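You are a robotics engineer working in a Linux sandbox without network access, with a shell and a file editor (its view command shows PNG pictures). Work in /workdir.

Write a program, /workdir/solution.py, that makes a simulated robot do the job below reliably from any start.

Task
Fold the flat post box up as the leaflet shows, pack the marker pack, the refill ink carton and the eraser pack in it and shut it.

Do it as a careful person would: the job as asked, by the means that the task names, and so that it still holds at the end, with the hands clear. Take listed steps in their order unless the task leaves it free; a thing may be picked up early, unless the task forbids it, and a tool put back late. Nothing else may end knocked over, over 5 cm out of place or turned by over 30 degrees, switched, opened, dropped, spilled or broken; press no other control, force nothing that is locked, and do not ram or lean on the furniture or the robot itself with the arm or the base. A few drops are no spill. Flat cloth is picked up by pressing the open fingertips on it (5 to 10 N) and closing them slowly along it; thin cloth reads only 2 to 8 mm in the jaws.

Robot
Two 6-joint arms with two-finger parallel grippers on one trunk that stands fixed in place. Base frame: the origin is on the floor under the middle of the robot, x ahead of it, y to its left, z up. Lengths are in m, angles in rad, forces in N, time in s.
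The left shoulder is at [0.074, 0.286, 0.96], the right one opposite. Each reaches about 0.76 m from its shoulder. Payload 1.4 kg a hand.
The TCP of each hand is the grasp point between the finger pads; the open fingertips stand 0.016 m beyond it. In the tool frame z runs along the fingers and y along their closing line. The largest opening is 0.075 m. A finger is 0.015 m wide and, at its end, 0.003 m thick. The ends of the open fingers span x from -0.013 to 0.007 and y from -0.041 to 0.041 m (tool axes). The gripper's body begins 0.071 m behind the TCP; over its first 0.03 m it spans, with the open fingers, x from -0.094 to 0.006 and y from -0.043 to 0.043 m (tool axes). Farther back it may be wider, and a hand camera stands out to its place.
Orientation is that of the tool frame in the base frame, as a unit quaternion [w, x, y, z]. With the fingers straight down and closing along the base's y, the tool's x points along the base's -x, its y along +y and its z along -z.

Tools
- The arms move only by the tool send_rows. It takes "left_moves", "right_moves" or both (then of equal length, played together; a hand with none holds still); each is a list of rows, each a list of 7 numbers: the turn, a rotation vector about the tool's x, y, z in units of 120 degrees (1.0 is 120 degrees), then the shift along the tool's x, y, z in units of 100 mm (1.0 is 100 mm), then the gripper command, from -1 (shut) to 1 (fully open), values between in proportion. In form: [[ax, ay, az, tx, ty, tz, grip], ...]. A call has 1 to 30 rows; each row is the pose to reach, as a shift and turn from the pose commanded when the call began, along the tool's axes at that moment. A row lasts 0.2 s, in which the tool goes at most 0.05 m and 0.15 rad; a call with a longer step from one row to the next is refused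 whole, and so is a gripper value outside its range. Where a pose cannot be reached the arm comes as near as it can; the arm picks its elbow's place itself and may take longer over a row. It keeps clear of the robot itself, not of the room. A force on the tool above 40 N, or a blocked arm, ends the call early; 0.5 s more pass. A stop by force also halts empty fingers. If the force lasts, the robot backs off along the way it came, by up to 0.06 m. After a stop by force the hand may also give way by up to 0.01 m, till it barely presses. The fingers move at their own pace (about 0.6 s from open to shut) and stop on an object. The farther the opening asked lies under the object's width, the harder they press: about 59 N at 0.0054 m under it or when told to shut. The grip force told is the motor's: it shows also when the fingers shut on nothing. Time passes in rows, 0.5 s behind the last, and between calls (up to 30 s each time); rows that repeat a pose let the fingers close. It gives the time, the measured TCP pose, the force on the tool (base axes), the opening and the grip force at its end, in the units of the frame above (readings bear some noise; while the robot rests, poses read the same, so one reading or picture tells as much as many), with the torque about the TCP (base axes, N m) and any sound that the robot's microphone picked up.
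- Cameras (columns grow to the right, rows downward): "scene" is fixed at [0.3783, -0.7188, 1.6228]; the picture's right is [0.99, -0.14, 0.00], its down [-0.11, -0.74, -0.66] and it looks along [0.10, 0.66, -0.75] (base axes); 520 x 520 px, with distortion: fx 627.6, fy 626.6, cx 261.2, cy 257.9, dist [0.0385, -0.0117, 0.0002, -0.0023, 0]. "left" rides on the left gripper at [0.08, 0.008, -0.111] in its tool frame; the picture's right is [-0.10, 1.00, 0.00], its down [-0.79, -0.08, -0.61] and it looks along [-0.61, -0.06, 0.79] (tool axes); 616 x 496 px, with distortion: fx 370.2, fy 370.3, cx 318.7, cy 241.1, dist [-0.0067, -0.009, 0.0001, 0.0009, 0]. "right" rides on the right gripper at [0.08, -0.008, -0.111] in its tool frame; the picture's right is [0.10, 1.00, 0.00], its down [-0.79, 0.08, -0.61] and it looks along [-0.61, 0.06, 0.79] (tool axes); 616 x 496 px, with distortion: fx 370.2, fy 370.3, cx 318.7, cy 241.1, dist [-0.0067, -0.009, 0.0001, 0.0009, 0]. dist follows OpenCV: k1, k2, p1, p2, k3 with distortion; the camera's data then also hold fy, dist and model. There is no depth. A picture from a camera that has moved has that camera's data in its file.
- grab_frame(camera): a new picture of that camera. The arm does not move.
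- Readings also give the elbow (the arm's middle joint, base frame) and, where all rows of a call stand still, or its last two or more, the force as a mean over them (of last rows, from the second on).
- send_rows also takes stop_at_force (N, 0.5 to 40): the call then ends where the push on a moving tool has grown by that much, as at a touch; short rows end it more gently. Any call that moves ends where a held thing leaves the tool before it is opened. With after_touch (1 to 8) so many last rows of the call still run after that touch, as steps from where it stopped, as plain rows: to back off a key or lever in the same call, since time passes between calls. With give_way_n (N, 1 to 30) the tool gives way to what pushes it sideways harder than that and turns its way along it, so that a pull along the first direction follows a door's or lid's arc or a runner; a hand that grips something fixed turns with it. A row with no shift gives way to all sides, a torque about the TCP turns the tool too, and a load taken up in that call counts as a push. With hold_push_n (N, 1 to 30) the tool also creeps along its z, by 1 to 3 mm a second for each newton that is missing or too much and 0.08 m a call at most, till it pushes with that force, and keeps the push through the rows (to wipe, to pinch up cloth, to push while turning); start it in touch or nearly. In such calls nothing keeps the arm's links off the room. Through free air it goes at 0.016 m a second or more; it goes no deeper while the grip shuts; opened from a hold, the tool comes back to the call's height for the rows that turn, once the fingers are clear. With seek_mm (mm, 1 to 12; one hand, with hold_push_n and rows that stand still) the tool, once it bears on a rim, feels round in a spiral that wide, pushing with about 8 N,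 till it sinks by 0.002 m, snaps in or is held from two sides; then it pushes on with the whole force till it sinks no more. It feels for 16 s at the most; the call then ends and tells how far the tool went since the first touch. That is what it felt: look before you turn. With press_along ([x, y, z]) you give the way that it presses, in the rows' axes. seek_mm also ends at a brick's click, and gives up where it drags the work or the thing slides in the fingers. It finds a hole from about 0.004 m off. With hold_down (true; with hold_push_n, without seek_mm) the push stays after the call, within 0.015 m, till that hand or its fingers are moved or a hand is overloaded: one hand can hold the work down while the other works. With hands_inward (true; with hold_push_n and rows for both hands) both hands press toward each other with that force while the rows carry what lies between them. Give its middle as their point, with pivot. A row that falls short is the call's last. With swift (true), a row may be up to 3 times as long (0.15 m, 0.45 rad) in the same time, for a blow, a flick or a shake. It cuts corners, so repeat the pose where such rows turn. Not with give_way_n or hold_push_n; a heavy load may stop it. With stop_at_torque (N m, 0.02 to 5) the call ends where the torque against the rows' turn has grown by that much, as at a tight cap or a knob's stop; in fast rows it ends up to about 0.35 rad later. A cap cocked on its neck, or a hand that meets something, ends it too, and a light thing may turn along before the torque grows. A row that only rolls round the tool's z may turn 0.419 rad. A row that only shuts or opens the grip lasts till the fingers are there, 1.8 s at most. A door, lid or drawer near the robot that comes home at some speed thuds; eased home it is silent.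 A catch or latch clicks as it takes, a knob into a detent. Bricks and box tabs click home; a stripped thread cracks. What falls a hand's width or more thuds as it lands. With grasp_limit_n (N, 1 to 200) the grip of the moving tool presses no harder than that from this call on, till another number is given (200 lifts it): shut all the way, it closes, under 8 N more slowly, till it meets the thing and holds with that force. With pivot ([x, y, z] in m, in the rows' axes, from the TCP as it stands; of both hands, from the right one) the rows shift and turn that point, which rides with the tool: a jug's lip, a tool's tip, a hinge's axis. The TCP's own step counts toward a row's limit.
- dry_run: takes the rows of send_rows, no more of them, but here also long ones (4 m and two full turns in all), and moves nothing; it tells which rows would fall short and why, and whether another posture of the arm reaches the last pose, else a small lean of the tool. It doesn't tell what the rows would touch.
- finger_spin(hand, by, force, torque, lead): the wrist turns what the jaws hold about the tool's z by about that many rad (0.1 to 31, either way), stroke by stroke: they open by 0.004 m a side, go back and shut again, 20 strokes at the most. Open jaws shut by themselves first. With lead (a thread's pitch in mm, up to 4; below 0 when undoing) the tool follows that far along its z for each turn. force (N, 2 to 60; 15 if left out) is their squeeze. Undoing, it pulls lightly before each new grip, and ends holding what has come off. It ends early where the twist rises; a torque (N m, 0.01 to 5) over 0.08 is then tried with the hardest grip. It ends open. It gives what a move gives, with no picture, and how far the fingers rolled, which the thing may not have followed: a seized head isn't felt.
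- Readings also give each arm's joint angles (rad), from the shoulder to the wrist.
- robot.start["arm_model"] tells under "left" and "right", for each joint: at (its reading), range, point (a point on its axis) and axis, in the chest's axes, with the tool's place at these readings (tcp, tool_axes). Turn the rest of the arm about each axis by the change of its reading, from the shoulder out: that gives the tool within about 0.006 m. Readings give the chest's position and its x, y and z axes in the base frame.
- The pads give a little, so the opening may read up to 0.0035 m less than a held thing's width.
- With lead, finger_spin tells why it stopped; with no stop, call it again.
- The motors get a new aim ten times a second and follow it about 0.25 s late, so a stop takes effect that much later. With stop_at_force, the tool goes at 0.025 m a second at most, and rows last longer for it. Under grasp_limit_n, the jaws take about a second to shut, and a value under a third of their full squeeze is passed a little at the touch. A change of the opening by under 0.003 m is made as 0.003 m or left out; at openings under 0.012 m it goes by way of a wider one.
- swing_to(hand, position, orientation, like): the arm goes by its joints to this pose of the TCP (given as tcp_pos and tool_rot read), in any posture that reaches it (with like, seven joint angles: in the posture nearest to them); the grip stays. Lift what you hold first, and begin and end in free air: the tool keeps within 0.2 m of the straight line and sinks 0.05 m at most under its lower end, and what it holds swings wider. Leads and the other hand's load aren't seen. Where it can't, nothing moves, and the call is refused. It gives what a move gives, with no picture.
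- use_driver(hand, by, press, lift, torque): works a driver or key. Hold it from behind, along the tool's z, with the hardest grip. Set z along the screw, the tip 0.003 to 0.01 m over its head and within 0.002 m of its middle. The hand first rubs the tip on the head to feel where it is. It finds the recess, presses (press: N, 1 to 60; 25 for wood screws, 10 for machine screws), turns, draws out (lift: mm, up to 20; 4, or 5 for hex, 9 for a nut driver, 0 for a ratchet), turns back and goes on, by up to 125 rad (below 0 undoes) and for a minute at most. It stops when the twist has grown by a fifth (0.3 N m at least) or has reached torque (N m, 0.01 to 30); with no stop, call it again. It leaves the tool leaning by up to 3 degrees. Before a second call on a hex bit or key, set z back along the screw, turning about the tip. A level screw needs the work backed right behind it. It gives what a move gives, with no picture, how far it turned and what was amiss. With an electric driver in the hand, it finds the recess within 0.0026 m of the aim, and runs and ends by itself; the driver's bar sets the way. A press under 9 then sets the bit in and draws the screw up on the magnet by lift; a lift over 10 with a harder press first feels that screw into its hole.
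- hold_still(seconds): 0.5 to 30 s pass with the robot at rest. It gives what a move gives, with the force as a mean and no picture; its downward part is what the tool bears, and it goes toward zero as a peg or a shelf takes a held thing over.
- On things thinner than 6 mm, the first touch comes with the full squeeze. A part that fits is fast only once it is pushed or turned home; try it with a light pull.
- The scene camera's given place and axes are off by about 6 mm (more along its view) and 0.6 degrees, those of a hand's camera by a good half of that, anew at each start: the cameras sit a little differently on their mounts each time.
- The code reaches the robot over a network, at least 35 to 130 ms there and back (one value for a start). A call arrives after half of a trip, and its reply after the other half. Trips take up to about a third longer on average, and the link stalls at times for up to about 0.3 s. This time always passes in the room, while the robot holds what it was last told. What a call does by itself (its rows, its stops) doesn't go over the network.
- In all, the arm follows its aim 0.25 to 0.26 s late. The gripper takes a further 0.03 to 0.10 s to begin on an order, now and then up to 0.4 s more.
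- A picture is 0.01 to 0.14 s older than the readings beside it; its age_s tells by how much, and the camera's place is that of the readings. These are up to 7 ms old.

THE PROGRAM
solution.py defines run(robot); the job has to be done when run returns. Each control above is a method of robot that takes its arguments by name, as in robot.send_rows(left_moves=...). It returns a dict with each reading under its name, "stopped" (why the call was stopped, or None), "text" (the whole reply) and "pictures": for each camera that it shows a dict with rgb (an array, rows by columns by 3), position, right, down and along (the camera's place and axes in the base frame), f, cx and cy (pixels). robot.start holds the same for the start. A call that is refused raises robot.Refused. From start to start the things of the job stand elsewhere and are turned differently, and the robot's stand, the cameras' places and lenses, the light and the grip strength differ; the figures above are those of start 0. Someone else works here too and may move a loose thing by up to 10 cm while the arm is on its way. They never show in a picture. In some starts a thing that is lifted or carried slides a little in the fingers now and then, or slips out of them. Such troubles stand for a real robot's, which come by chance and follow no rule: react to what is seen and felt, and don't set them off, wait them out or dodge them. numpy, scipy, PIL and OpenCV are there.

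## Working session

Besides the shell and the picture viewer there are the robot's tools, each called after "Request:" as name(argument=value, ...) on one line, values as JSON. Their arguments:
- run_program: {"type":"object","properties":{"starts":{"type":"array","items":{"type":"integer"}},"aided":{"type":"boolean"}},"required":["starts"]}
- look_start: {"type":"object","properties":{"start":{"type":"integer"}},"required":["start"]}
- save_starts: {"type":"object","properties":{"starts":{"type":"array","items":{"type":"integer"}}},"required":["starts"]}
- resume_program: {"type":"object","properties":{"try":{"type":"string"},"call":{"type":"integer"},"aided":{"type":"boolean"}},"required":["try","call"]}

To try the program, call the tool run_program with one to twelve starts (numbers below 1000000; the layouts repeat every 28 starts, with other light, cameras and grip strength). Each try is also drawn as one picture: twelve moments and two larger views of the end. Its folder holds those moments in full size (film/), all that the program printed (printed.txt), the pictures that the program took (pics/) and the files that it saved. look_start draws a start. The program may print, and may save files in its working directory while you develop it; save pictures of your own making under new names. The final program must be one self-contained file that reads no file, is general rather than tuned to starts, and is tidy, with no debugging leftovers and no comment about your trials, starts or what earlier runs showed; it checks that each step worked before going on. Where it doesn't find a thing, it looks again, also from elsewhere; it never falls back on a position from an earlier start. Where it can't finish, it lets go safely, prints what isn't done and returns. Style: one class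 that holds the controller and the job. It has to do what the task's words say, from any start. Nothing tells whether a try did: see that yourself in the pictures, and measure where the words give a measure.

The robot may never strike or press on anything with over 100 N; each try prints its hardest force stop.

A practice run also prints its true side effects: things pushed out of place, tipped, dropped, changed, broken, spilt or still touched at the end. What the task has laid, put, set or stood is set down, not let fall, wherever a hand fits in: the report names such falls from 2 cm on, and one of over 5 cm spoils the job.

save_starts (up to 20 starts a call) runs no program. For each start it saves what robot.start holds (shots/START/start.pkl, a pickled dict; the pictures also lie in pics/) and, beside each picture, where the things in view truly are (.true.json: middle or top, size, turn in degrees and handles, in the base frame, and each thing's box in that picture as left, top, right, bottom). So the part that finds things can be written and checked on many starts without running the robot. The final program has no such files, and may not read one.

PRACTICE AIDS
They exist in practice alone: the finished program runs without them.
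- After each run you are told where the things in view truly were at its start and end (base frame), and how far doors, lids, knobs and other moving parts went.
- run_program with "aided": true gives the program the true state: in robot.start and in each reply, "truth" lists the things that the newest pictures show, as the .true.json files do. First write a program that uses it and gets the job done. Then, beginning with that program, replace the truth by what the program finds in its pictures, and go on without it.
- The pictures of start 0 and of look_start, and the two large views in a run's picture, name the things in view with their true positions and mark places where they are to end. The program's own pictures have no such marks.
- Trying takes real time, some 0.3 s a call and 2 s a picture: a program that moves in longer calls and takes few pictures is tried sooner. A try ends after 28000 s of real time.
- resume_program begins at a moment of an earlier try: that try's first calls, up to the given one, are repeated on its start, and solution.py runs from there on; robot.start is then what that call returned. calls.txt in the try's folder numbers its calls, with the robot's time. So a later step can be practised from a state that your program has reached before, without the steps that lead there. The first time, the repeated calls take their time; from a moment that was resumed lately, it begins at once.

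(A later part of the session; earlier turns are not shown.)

View /workdir/v/all12.png

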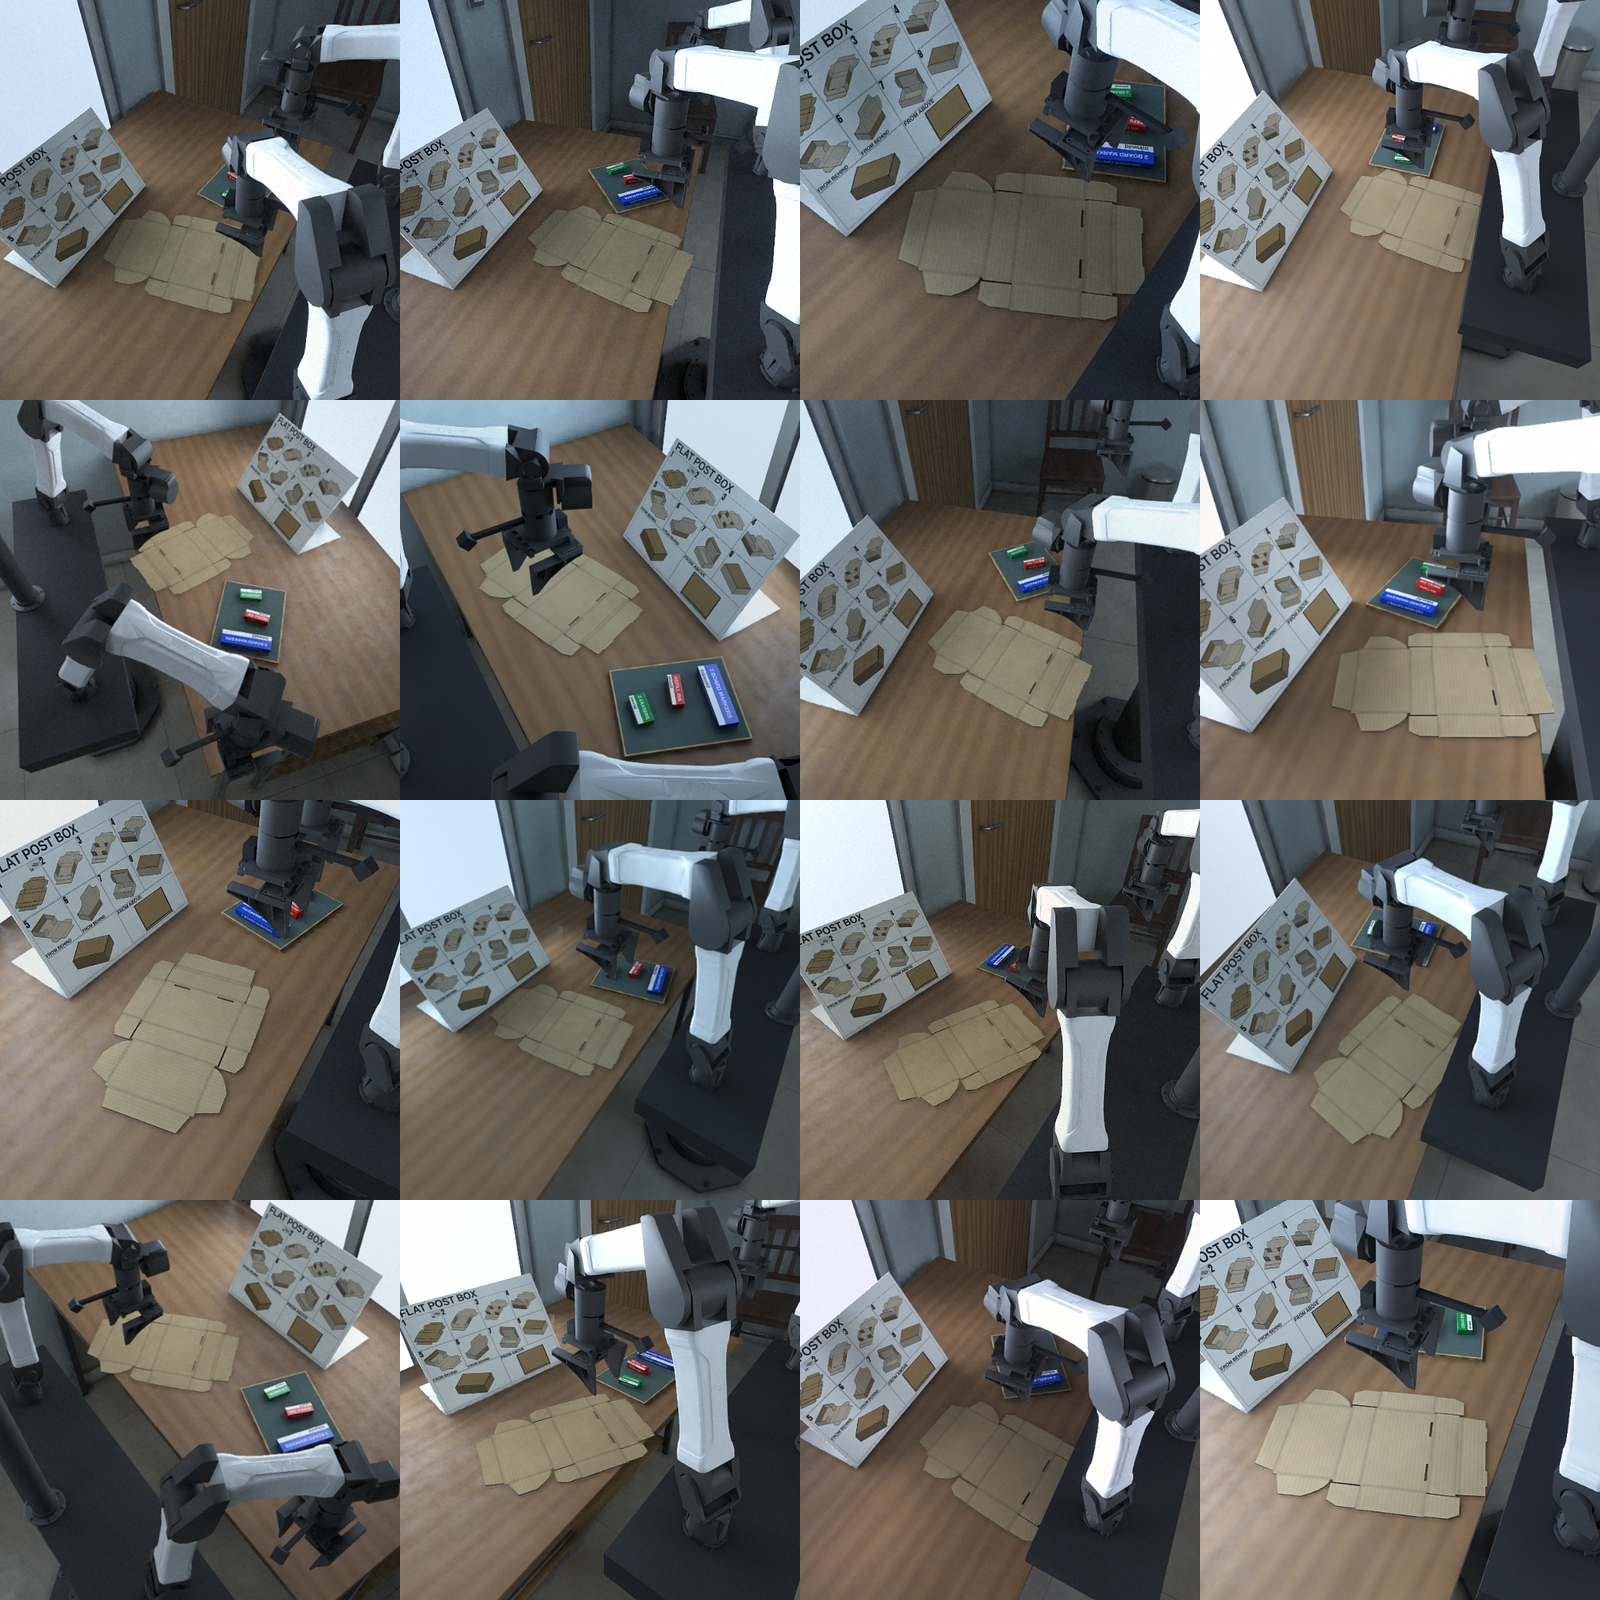

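View /workdir/v/leaf.png

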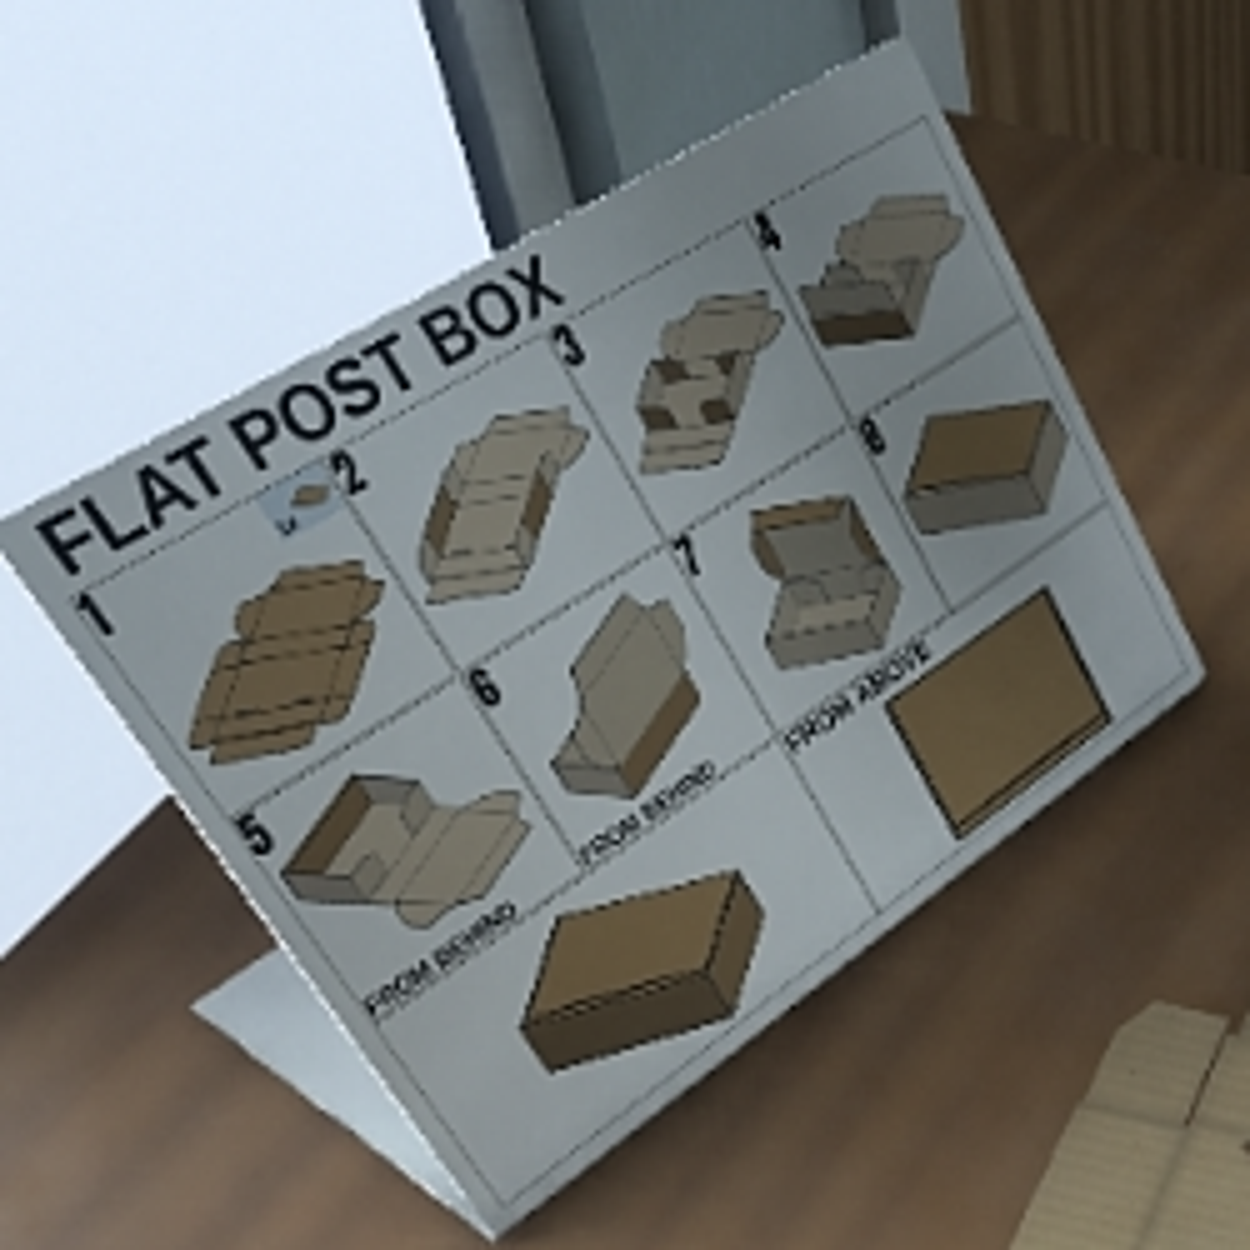

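```bash
cd /workdir; pip list 2>/dev/null | head -40; which gcc g++ cc; python3 -c "
import json,numpy as np
from collections import defaultdict
acc=defaultdict(list)
for s in range(28):
  T={}
  for c in ['scene','left','right']:
    for t in json.load(open(f'/workdir/shots/{s}/pics/000_{c}.true.json'))['things']: T[t['name']]=t
  b=T['flat post box']; c=np.array(b['centre'])
  # refine yaw from centre line
  P=[T[n][k] for n in ['flat post box '+x for x in ['inner wall','wall top','front wall','back wall','lid','lid flap']] if n in T for k in ['centre','pivot']]
  P=np.array(P+[c])[:,:2]
  u=np.linalg.svd(P-P.mean(0))[2][0]
  a=np.radians(b['yaw']+90)
  if u@[np.cos(a),np.sin(a)]<0: u=-u
  R=np.array([[u[0],u[1],0],[-u[1],u[0],0],[0,0,1]])
  for n,t in T.items():
    if n.startswith('flat post box '):
      for k in ['centre','pivot','top']:
        if k in t: acc[n,k].append(R@(np.array(t[k])-c))
      if 'handles' in t: acc[n,'h'].append(R@(np.array(t['handles'][0])-c))
      if 'axis' in t: acc[n,'axis'].append(R@np.array(t['axis'])/1000)
for k in sorted(acc): print(k,len(acc[k]),np.round(np.mean(acc[k],0)*1000,1))
"
```

```text
('flat post box back wall', 'axis') 28 [ 0. -1.  0.]
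('flat post box back wall', 'centre') 28 [85.6  0.1  0. ]
('flat post box back wall', 'pivot') 28 [61.6  0.   0. ]
('flat post box front wall', 'axis') 28 [-0.  1.  0.]
('flat post box front wall', 'centre') 28 [-85.9   0.1   0. ]
('flat post box front wall', 'pivot') 28 [-61.7   0.2   0. ]
('flat post box inner wall', 'axis') 25 [-0.  1.  0.]
('flat post box inner wall', 'centre') 25 [-1.401e+02  1.000e-01  0.000e+00]
('flat post box inner wall', 'h') 25 [-1.557e+02  1.000e-01  0.000e+00]
('flat post box inner wall', 'pivot') 25 [-1.165e+02  1.000e-01  0.000e+00]
('flat post box inside', 'top') 28 [1.6 0.1 2. ]
('flat post box left back ear', 'axis') 28 [ 0. -1.  0.]
('flat post box left back ear', 'centre') 28 [ 85.2 115.6   0. ]
('flat post box left back ear', 'h') 28 [105.7 105.9   0. ]
('flat post box left back ear', 'pivot') 28 [ 58.2 116.3   0. ]
('flat post box left front ear', 'axis') 26 [-0.  1.  0.]
('flat post box left front ear', 'centre') 26 [-87.5 115.7   0. ]
('flat post box left front ear', 'h') 26 [-110.2  106.     0. ]
('flat post box left front ear', 'pivot') 26 [-58.3 116.4   0. ]
('flat post box left lid wing', 'axis') 8 [1. 0. 0.]
('flat post box left lid wing', 'centre') 8 [169.1 104.5   0. ]
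('flat post box left lid wing', 'h') 8 [180.3 119.1   0. ]
('flat post box left lid wing', 'pivot') 8 [166.2  86.8   0. ]
('flat post box left side', 'axis') 28 [1. 0. 0.]
('flat post box left side', 'centre') 28 [  0.  115.7   0. ]
('flat post box left side', 'pivot') 28 [-0.  91.6  0. ]
('flat post box lid', 'axis') 18 [ 0. -1.  0.]
('flat post box lid', 'centre') 18 [1.662e+02 1.000e-01 0.000e+00]
('flat post box lid', 'pivot') 18 [1.096e+02 1.000e-01 0.000e+00]
('flat post box lid flap', 'axis') 3 [ 0. -1.  0.]
('flat post box lid flap', 'centre') 3 [ 2.428e+02 -1.000e-01  0.000e+00]
('flat post box lid flap', 'h') 3 [254.8  -0.    0. ]
('flat post box lid flap', 'pivot') 3 [ 2.228e+02 -1.000e-01  0.000e+00]
('flat post box right back ear', 'axis') 23 [ 0. -1.  0.]
('flat post box right back ear', 'centre') 23 [  85.1 -115.5    0. ]
('flat post box right back ear', 'h') 23 [ 105.5 -111.2    0. ]
('flat post box right back ear', 'pivot') 23 [  58.2 -116.2    0. ]
('flat post box right front ear', 'axis') 25 [-0.  1.  0.]
('flat post box right front ear', 'centre') 25 [ -87.4 -115.5    0. ]
('flat post box right front ear', 'h') 25 [-110.3 -111.2    0. ]
('flat post box right front ear', 'pivot') 25 [ -58.3 -116.1    0. ]
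('flat post box right lid wing', 'axis') 5 [-1. -0.  0.]
('flat post box right lid wing', 'centre') 5 [ 169.  -104.6    0. ]
('flat post box right lid wing', 'h') 5 [ 180.4 -118.9    0. ]
('flat post box right lid wing', 'pivot') 5 [166.1 -86.8   0. ]
('flat post box right side', 'axis') 26 [-1. -0.  0.]
('flat post box right side', 'centre') 26 [   0.  -115.6    0. ]
('flat post box right side', 'pivot') 26 [ -0.1 -91.4   0. ]
('flat post box wall top', 'axis') 28 [-0.  1.  0.]
('flat post box wall top', 'centre') 28 [-113.3    0.     0. ]
('flat post box wall top', 'pivot') 28 [-1.096e+02  1.000e-01  0.000e+00]which: no gcc in (/usr/local/sbin:/usr/local/bin:/usr/sbin:/usr/bin:/sbin:/bin)
which: no g++ in (/usr/local/sbin:/usr/local/bin:/usr/sbin:/usr/bin:/sbin:/bin)
which: no cc in (/usr/local/sbin:/usr/local/bin:/usr/sbin:/usr/bin:/sbin:/bin)
```

```bash
mkdir -p /workdir/dev; cd /workdir; cat > dev/base0.py <<'EOF'
import numpy as np, cv2, pickle
from scipy.spatial.transform import Rotation as Rot, Slerp
np.set_printoptions(precision=4, suppress=True, linewidth=200)
def q2R(q): return Rot.from_quat([q[1],q[2],q[3],q[0]]).as_matrix()
def frame(z, x):
    z=np.array(z,float); z/=np.linalg.norm(z); x=np.array(x,float); x=x-z*(x@z); x/=np.linalg.norm(x)
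    return np.column_stack([x,np.cross(z,x),z])
class B:
    def __init__(s, robot):
        s.r=robot; s.last=robot.start
        s.cmd={h:(np.array(s.last[h+'_tcp_pos']),q2R(s.last[h+'_tool_rot'])) for h in ('left','right')}
        s.grip={h:s.last[h+'_gripper_width']/0.0375-1 for h in ('left','right')}
    def pose(s,h): return np.array(s.last[h+'_tcp_pos']),q2R(s.last[h+'_tool_rot'])
    def go(s, step=0.04, show=True, n=None, **t):
        kw={k:t.pop(k) for k in list(t) if k not in ('left','right')}
        N=n or 1
        for h,(p,R,g) in t.items():
            p0,R0=s.cmd[h]
            N=max(N,int(np.ceil(np.linalg.norm(p-p0)/step)),int(np.ceil(Rot.from_matrix(R0.T@R).magnitude()/0.13)))
        tr={h:[(s.cmd[h][0]+(np.array(p)-s.cmd[h][0])*k/N, s.cmd[h][1]@Rot.from_rotvec(Rot.from_matrix(s.cmd[h][1].T@R).as_rotvec()*k/N).as_matrix(), g) for k in range(1,N+1)] for h,(p,R,g) in t.items()}
        for i in range(0,N,30):
            a={}
            for h in tr:
                p0,R0=s.cmd[h]
                a[h+'_moves']=[list(map(float,np.r_[Rot.from_matrix(R0.T@R).as_rotvec()/np.radians(120),R0.T@(p-p0)*10,g])) for p,R,g in tr[h][i:i+30]]
                s.cmd[h]=tr[h][i:i+30][-1][:2]
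            s.last=s.r.send_rows(**a,**kw)
        if show:
            for h in t:
                p,R=s.pose(h)
                print(h,'t',s.last['time'],'cmd',s.cmd[h][0],'err',(p-s.cmd[h][0])*1000,'rot',np.degrees(Rot.from_matrix(R@s.cmd[h][1].T).as_rotvec()),'F',s.last[h+'_force'],s.last['stopped'])
        return s.last
EOF
cat dev/base0.py > solution.py; cat >> solution.py <<'EOF'
def run(robot):
    b=B(robot)
    print([m for m in dir(robot) if not m.startswith('_')])
    D=frame([0,0,-1],[-1,0,0])
    T=frame([-0.5,0,-1],[-1,0,0])
    r=b.go(left=(np.array([0.30,0.3,1.0]),D,-1), right=(np.array([0.3,-0.35,1.0]),D,-1))
    print(r['text']); print({k:(v if k not in('pictures','text','truth') else list(v) if k=='pictures' else '') for k,v in r.items()})
    g=robot.grab_frame(camera='scene'); print(g['text'], list(g))
    g=robot.grab_frame(camera='left')
    b.go(left=(np.array([0.40,0.08,0.92]),frame([-0.2,0.1,-1],[-1,0,0]),1))
    robot.grab_frame(camera='left')
    b.go(left=(np.array([0.48,0.08,0.9]),D,1))
    robot.grab_frame(camera='left')
    # look at the right gripper from the left camera
    b.go(left=(np.array([0.35,0.17,0.88]),frame([0,-0.7,-0.7],[0,1,-1]),1),right=(np.array([0.35,-0.02,0.93]),D,-1))
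    robot.grab_frame(camera='left')
    b.go(right=(np.array([0.35,-0.02,0.93]),frame([0,0,-1],[0,-1,0]),-1))
    robot.grab_frame(camera='left')
    b.go(right=(np.array([0.35,-0.02,0.93]),frame([0,0,-1],[0,-1,0]),1),n=4)
    robot.grab_frame(camera='left')
    robot.grab_frame(camera='scene')
    print(robot.dry_run(right_moves=[[0,0,0,0,0,0.5,1],[0,0,0,-5,0,0.5,1]]))
    print(robot.hold_still(seconds=0.5)['text'])
EOF
```

```text
(no output)
```

Request:
run_program(starts=[0], aided=true)

```text
start 0: the program ran to its end; ended at 15 s after 16 calls; force stops 0; side effects: none; picture: runs/003_start0/film.png
truly, at the start (base frame, m): flat post box middle [0.441, 0.028, 0.741], turned -80.0 degrees; marker pack middle [0.481, -0.239, 0.758], turned 106.0 degrees; flat post box inside top [0.442, 0.029, 0.743], turned -80.0 degrees; refill ink carton middle [0.568, -0.238, 0.76], turned 99.0 degrees; eraser pack middle [0.639, -0.19, 0.757], turned 111.0 degrees; flat post box inner wall middle [0.303, 0.005, 0.741], turned to -0.0 degrees (shut 90.0, open 0.0); flat post box wall top middle [0.329, 0.009, 0.741], turned to -0.0 degrees (shut 90.0, open 0.0); flat post box front wall middle [0.356, 0.014, 0.741], turned to -0.0 degrees (shut 90.0, open 0.0); flat post box left front ear middle [0.335, 0.128, 0.741], turned to -0.0 degrees (shut 90.0, open 0.0); flat post box right front ear middle [0.374, -0.1, 0.741], turned to -0.0 degrees (shut 90.0, open 0.0); flat post box left side middle [0.421, 0.142, 0.741], turned to 0.0 degrees (shut 90.0, open 0.0); flat post box right side middle [0.46, -0.086, 0.741], turned to 0.0 degrees (shut 90.0, open 0.0); flat post box back wall middle [0.525, 0.043, 0.741], turned to -0.0 degrees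 (shut 90.0, open 0.0); flat post box left back ear middle [0.505, 0.156, 0.741], turned to 0.0 degrees (shut 90.0, open 0.0); flat post box right back ear middle [0.544, -0.071, 0.741], turned to 0.0 degrees (shut 90.0, open 0.0); flat post box lid middle [0.605, 0.056, 0.741], turned to -0.0 degrees (shut 90.0, open 0.0)
truly, at the end (base frame, m): flat post box middle [0.441, 0.028, 0.741], turned -80.0 degrees; marker pack middle [0.481, -0.239, 0.758], turned 106.0 degrees; flat post box inside top [0.442, 0.029, 0.743], turned -80.0 degrees; refill ink carton middle [0.568, -0.238, 0.76], turned 99.0 degrees; eraser pack middle [0.639, -0.19, 0.757], turned 111.0 degrees; flat post box left front ear middle [0.335, 0.128, 0.741], turned to -0.0 degrees (shut 90.0, open 0.0); flat post box wall top middle [0.329, 0.009, 0.741], turned to -0.0 degrees (shut 90.0, open 0.0); flat post box front wall middle [0.356, 0.014, 0.741], turned to -0.0 degrees (shut 90.0, open 0.0); flat post box inner wall middle [0.303, 0.005, 0.741], turned to -0.0 degrees (shut 90.0, open 0.0); flat post box left side middle [0.421, 0.142, 0.741], turned to 0.0 degrees (shut 90.0, open 0.0); flat post box right front ear middle [0.374, -0.1, 0.741], turned to -0.0 degrees (shut 90.0, open 0.0); flat post box right side middle [0.46, -0.086, 0.741], turned to 0.0 degrees (shut 90.0, open 0.0); flat post box left back ear middle [0.505, 0.156, 0.741], turned to 0.0 degrees (shut 90.0, open 0.0); flat post box back wall middle [0.525, 0.043, 0.741], turned to -0.0 degrees (shut 90.0, open 0.0); flat post box right back ear middle [0.544, -0.071, 0.741], turned to 0.0 degrees (shut 90.0, open 0.0); flat post box left lid wing middle [0.59, 0.16, 0.741], turned to 0.0 degrees (shut 90.0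, open 0.0)
truly, parts that move: flat post box inner wall turns from 90 (shut) to 0 (open) degrees: -0 at the start, -0 to -0 on the way, -0 at the end; flat post box wall top turns from 90 (shut) to 0 (open) degrees: -0 at the start, -0 to -0 on the way, -0 at the end; flat post box front wall turns from 90 (shut) to 0 (open) degrees: -0 at the start, -0 to -0 on the way, -0 at the end; flat post box left front ear turns from 90 (shut) to 0 (open) degrees: -0 at the start, -0 to -0 on the way, -0 at the end; flat post box right front ear turns from 90 (shut) to 0 (open) degrees: -0 at the start, -0 to -0 on the way, -0 at the end; flat post box left side turns from 90 (shut) to 0 (open) degrees: 0 at the start, 0 to 0 on the way, 0 at the end; flat post box right side turns from 90 (shut) to 0 (open) degrees: 0 at the start, 0 to 0 on the way, 0 at the end; flat post box back wall turns from 90 (shut) to 0 (open) degrees: -0 at the start, -0 to -0 on the way, -0 at the end
ame': 'flat post box inner wall', 'centre': [0.303, 0.005, 0.741], 'handles': [[0.287, 0.002, 0.741]], 'moves': 'turns', 'axis': [-0.17, 0.99, 0.0], 'pivot': [0.326, 0.009, 0.741], 'now': -0.0, 'shut_open': [90.0, 0.0]}, {'name': 'flat post box left side', 'centre': [0.421, 0.142, 0.741], 'moves': 'turns', 'axis': [0.99, 0.17, 0.0], 'pivot': [0.425, 0.119, 0.741], 'now': 0.0, 'shut_open': [90.0, 0.0]}, {'name': 'flat post box right front ear', 'centre': [0.374, -0.1, 0.741], 'handles': [[0.351, -0.1, 0.741]], 'moves': 'turns', 'axis': [-0.17, 0.99, 0.0], 'pivot': [0.403, -0.096, 0.741], 'now': -0.0, 'shut_open': [90.0, 0.0]}, {'name': 'flat post box right side', 'centre': [0.46, -0.086, 0.741], 'moves': 'turns', 'axis': [-0.99, -0.17, 0.0], 'pivot': [0.456, -0.062, 0.741], 'now': 0.0, 'shut_open':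 [90.0, 0.0]}, {'name': 'flat post box left back ear', 'centre': [0.505, 0.156, 0.741], 'handles': [[0.527, 0.15, 0.741]], 'moves': 'turns', 'axis': [0.17, -0.99, 0.0], 'pivot': [0.479, 0.153, 0.741], 'now': 0.0, 'shut_open': [90.0, 0.0]}, {'name': 'flat post box back wall', 'centre': [0.525, 0.043, 0.741], 'moves': 'turns', 'axis': [0.17, -0.99, 0.0], 'pivot': [0.501, 0.039, 0.741], 'now': -0.0, 'shut_open': [90.0, 0.0]}, {'name': 'flat post box right back ear', 'centre': [0.544, -0.071, 0.741], 'handles': [[0.563, -0.064, 0.741]], 'moves': 'turns', 'axis': [0.17, -0.99, 0.0], 'pivot': [0.518, -0.076, 0.741], 'now': 0.0, 'shut_open': [90.0, 0.0]}, {'name': 'flat post box left lid wing', 'centre': [0.59, 0.16, 0.741], 'handles': [[0.598, 0.176, 0.741]], 'moves': 'turns', 'axis': [0.99, 0.17, 0.0], 'pivot': [0.59, 0.142, 0.741], 'now': 0.0, 'shut_open': [90.0, 0.0]}], 'pictures': {}}
time: 15.3
left_tcp_pos: [0.3367, 0.2104, 0.8918]
left_tool_rot: [0.291, 0.658, 0.645, -0.258]
left_force: [1.1, -0.5, 0.1]
left_mean force: [1.01, -0.88, 0.74]
left_ft_torque: [0.08, -0.04, 0.03]
left_gripper_width: 0.0746
left_grip_force: 0.0
left_joint angles: [0.005, 0.068, 0.0, 2.194, 0.822, 0.775, -1.56]
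left_elbow: [0.0982, 0.3001, 1.223]
right_tcp_pos: [0.3502, -0.0218, 0.9237]
right_tool_rot: [-0.01, -0.704, 0.71, 0.001]
right_force: [3.6, 3.0, 0.0]
right_mean force: [2.86, 2.99, 0.07]
right_ft_torque: [-0.01, 0.02, -0.08]
right_gripper_width: 0.0746
right_grip_force: 0.0
right_joint angles: [0.836, 0.681, 0.0, 1.136, 1.344, 1.567, -0.726]
right_elbow: [0.1848, -0.1619, 1.165]
chest position: [-0.0, -0.0, 0.9599]
chest axes: [[1.0, 0.0, 0.0], [0.0, 1.0, 0.0], [0.0, 0.0, 1.0]]
```

```bash
cd /workdir; R=runs/003_start0; ls $R $R/pics; cat $R/calls.txt | cut -c1-200; cut -c1-330 $R/printed.txt | grep -v -E "^(left_|right_|chest)" ; python3 -c "
from PIL import Image
import glob
f=sorted(glob.glob('$R/pics/*.png'));f=[x for x in f if '000_' not in x];print(f)
W=Image.new('RGB',(616*3,520*3))
for i,x in enumerate(f[:9]): W.paste(Image.open(x),((i%3)*616,(i//3)*520))
W.save('v/a.png')"
```

```text
runs/003_start0:
calls.txt
film
film.png
pics
printed.txt
solution.py

runs/003_start0/pics:
000_left.json
000_left.png
000_right.json
000_right.png
000_scene.json
000_scene.png
002_scene.json
002_scene.png
003_left.json
003_left.png
005_left.json
005_left.png
007_left.json
007_left.png
010_left.json
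010_left.png
012_left.json
012_left.png
015_left.json
015_left.png
016_scene.json
016_scene.png
1 2.0 s send_rows
2 2.1 s grab_frame
3 2.2 s grab_frame
4 4.0 s send_rows
5 4.1 s grab_frame
6 5.3 s send_rows
7 5.3 s grab_frame
8 8.8 s send_rows
9 8.8 s grab_frame
10 12.1 s send_rows
11 12.1 s grab_frame
12 13.9 s send_rows
13 14.0 s grab_frame
14 14.1 s grab_frame
15 14.2 s dry_run
16 15.3 s hold_still
['Refused', 'start']
left t 2.0 cmd [0.3 0.3 1. ] err [-0.1  1.  -4. ] rot [0.6875 0.5729 0.4584] F [-2.6, -1.4, -3.5] None
right t 2.0 cmd [ 0.3  -0.35  1.  ] err [-2.4 -0.3  1.5] rot [0.1146 0.     0.3438] F [-1.9, -0.3, 0.8] None
time: 2.0
left joints allow a turn about the tool's z of: [2.094, -2.094]
right joints allow a turn about the tool's z of: [2.269, -1.92]
{'stopped': None, 'text': '', 'time': 2.0, 'left_tcp_pos': [0.2999, 0.301, 0.996], 'left_tool_rot': [-0.005, -0.004, 1.0, 0.006], 'left_force': [-2.6, -1.4, -3.5], 'left_ft_torque': [0.07, -0.11, 0.09], 'left_gripper_width': 0.0, 'left_grip_force': 43.0, 'left_joint angles': [0.002, 0.054, 0.0, 1.709, 1.389, 1.581, 0.01], 'left_
taken ['stopped', 'text', 'taken', 'truth', 'pictures']
left t 4.0 cmd [0.4  0.08 0.92] err [-18.4  44.5  16.5] rot [-1.11   -2.8603 -0.2502] F [-7.1, 5.0, -1.6] None
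left t 5.3 cmd [0.48 0.08 0.9 ] err [-22.2  41.1  21.4] rot [-0.6875 -2.0624  0.2292] F [-8.9, 2.6, -2.4] None
left t 8.8 cmd [0.35 0.17 0.88] err [-13.   40.3  12.1] rot [-0.7693 -2.9475  0.0811] F [1.7, -1.9, 2.6] None
right t 8.8 cmd [ 0.35 -0.02  0.93] err [-0.6  0.5  2.2] rot [0.9167 0.     0.3438] F [-7.7, -8.3, -3.3] None
right t 12.1 cmd [ 0.35 -0.02  0.93] err [ 0.9 -1.  -5.4] rot [-0.7293  0.7293 -0.9724] F [9.3, 8.9, 1.6] None
right t 13.9 cmd [ 0.35 -0.02  0.93] err [ 0.2 -1.8 -6.4] rot [-0.7293  0.8914 -0.4862] F [3.0, 4.4, -0.6] None
{'stopped': None, 'text': 'right hand would fall short: row 2 (row 2: joint 4 at its end (1 is at the shoulder); short by 0.407 m and 0.0 rad; no clear posture reaches the last pose from here)', 'right hand would fall short': 'row 2 (row 2: joint 4 at its end (1 is at the shoulder); short by 0.407 m and 0.0 rad; no clear posture
time: 15.3
['runs/003_start0/pics/002_scene.png', 'runs/003_start0/pics/003_left.png', 'runs/003_start0/pics/005_left.png', 'runs/003_start0/pics/007_left.png', 'runs/003_start0/pics/010_left.png', 'runs/003_start0/pics/012_left.png', 'runs/003_start0/pics/015_left.png', 'runs/003_start0/pics/016_scene.png']
```

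View /workdir/v/a.png

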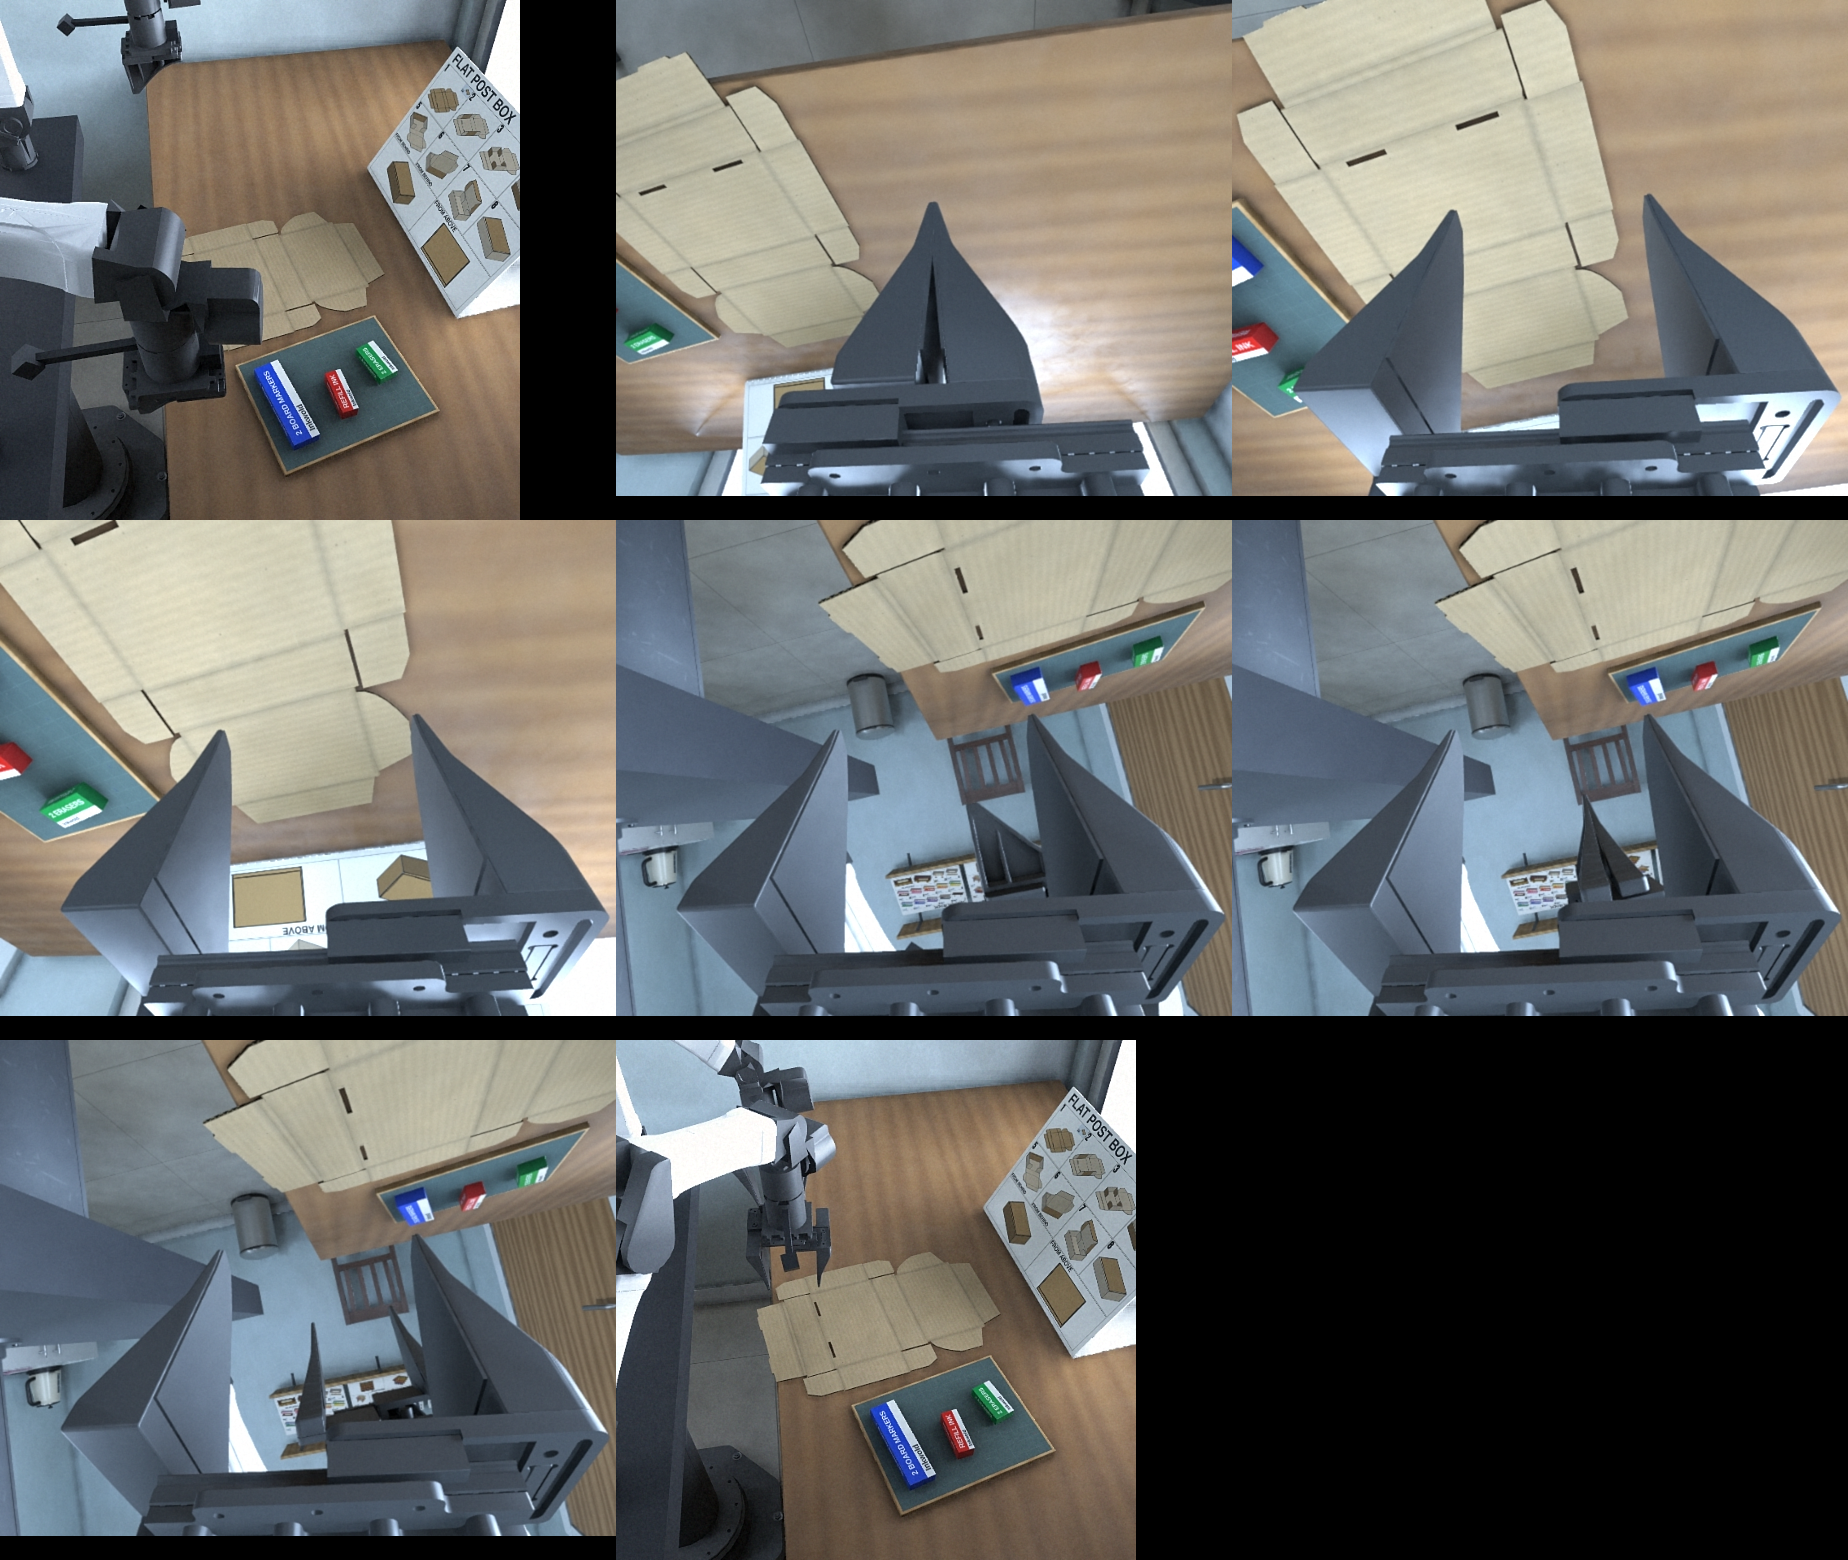

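```bash
cd /workdir; cat > dev/ortho.py <<'EOF'
import json,pickle,numpy as np,cv2
S=3.0 # px/mm
U0,U1,V0=-180,280,155
us=np.arange(U0,U1,1/S); vs=np.arange(V0,-V0,-1/S)
UU,VV=np.meshgrid(us,vs)
def proj(p,P):
    d=P-p['position']; x=d@p['right']/(d@p['along']); y=d@p['down']/(d@p['along'])
    k1,k2,p1,p2,k3=p['dist']; r2=x*x+y*y; k=1+k1*r2+k2*r2*r2
    return (x*k+2*p1*x*y+p2*(r2+2*x*x))*p['f']+p['cx'],(y*k+p1*(r2+2*y*y)+2*p2*x*y)*p['fy']+p['cy']
def boxpose(s):
  T={}
  for c in ['scene','left','right']:
    for t in json.load(open(f'/workdir/shots/{s}/pics/000_{c}.true.json'))['things']: T[t['name']]=t
  b=T['flat post box']; c=np.array(b['centre'])
  P=[T[n][k] for n in ['flat post box '+x for x in ['inner wall','wall top','front wall','back wall','lid','lid flap']] if n in T for k in ['centre','pivot']]
  P=np.array(P+[c])[:,:2]
  u=np.linalg.svd(P-P.mean(0))[2][0]
  a=np.radians(b['yaw']+90)
  if u@[np.cos(a),np.sin(a)]<0: u=-u
  return c,np.arctan2(u[1],u[0]),T
if __name__=='__main__':
  ims=[]
  for s in [0,1,4,11,13,14,18,19,20,21,25,27,8,16,22]:
    d=pickle.load(open(f'shots/{s}/start.pkl','rb')); p=d['pictures']['scene']; c,a,_=boxpose(s)
    P=np.stack([c[0]+(UU*np.cos(a)-VV*np.sin(a))/1000,c[1]+(UU*np.sin(a)+VV*np.cos(a))/1000,0*UU+0.743],-1)
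    x,y=proj(p,P); im=cv2.remap(p['rgb'],x.astype('f4'),y.astype('f4'),cv2.INTER_CUBIC).astype('f4')
    im/=np.median(im[400:530,450:650].reshape(-1,3),0); ims.append(im)
  def ft(im):
    g=im[...,1]; return cv2.GaussianBlur(g,(0,0),2)-cv2.GaussianBlur(g,(0,0),12)
  ref=ft(ims[0]); out=[];Ws=[]
  for it in range(2):
    out=[];Ws=[]
    for im in ims:
      f=ft(im); r=cv2.matchTemplate(cv2.copyMakeBorder(f,90,90,90,90,0),ref,cv2.TM_CCORR); y,x=np.unravel_index(r.argmax(),r.shape)
      W=np.array([[1,0,x-90],[0,1,y-90]],'f4')
      cc,W=cv2.findTransformECC(ref,f,W,cv2.MOTION_AFFINE,(3,40,1e-5),None,1); Ws.append(np.vstack([W,[0,0,1]]))
    M=np.linalg.inv(np.mean(Ws,0))
    out=[cv2.warpAffine(im,(W@M)[:2],im.shape[1::-1],flags=cv2.INTER_LINEAR|cv2.WARP_INVERSE_MAP,borderMode=cv2.BORDER_REPLICATE) for im,W in zip(ims,Ws)]
    m=np.median(out,0); ref=ft(m)
  np.save('dev/ortho.npy',m)
  o=np.clip(m*[190,175,140],0,255).astype('u1')
  for u in range(-180,280,20):
    x=int((u-U0)*S); cv2.line(o,(x,0),(x,8),(255,255,255)); cv2.putText(o,str(u),(x-10,20),0,0.35,(255,255,255))
  for v in range(-140,150,20):
    y=int((V0-v)*S); cv2.line(o,(0,y),(8,y),(255,255,255)); cv2.putText(o,str(v),(10,y+3),0,0.35,(255,255,255))
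  cv2.imwrite('v/a.png',o[...,::-1])
EOF
python3 dev/ortho.py
```

```text
Traceback (most recent call last):
  File "/workdir/dev/ortho.py", line 36, in <module>
    cc,W=cv2.findTransformECC(ref,f,W,cv2.MOTION_AFFINE,(3,40,1e-5),None,1); Ws.append(np.vstack([W,[0,0,1]]))
         ~~~~~~~~~~~~~~~~~~~~^^^^^^^^^^^^^^^^^^^^^^^^^^^^^^^^^^^^^^^^^^^^^^
cv2.error: OpenCV(4.12.0) /io/opencv/modules/video/src/ecc.cpp:589: error: (-7:Iterations do not converge) The algorithm stopped before its convergence. The correlation is going to be minimized. Images may be uncorrelated or non-overlapped in function 'findTransformECC'
```

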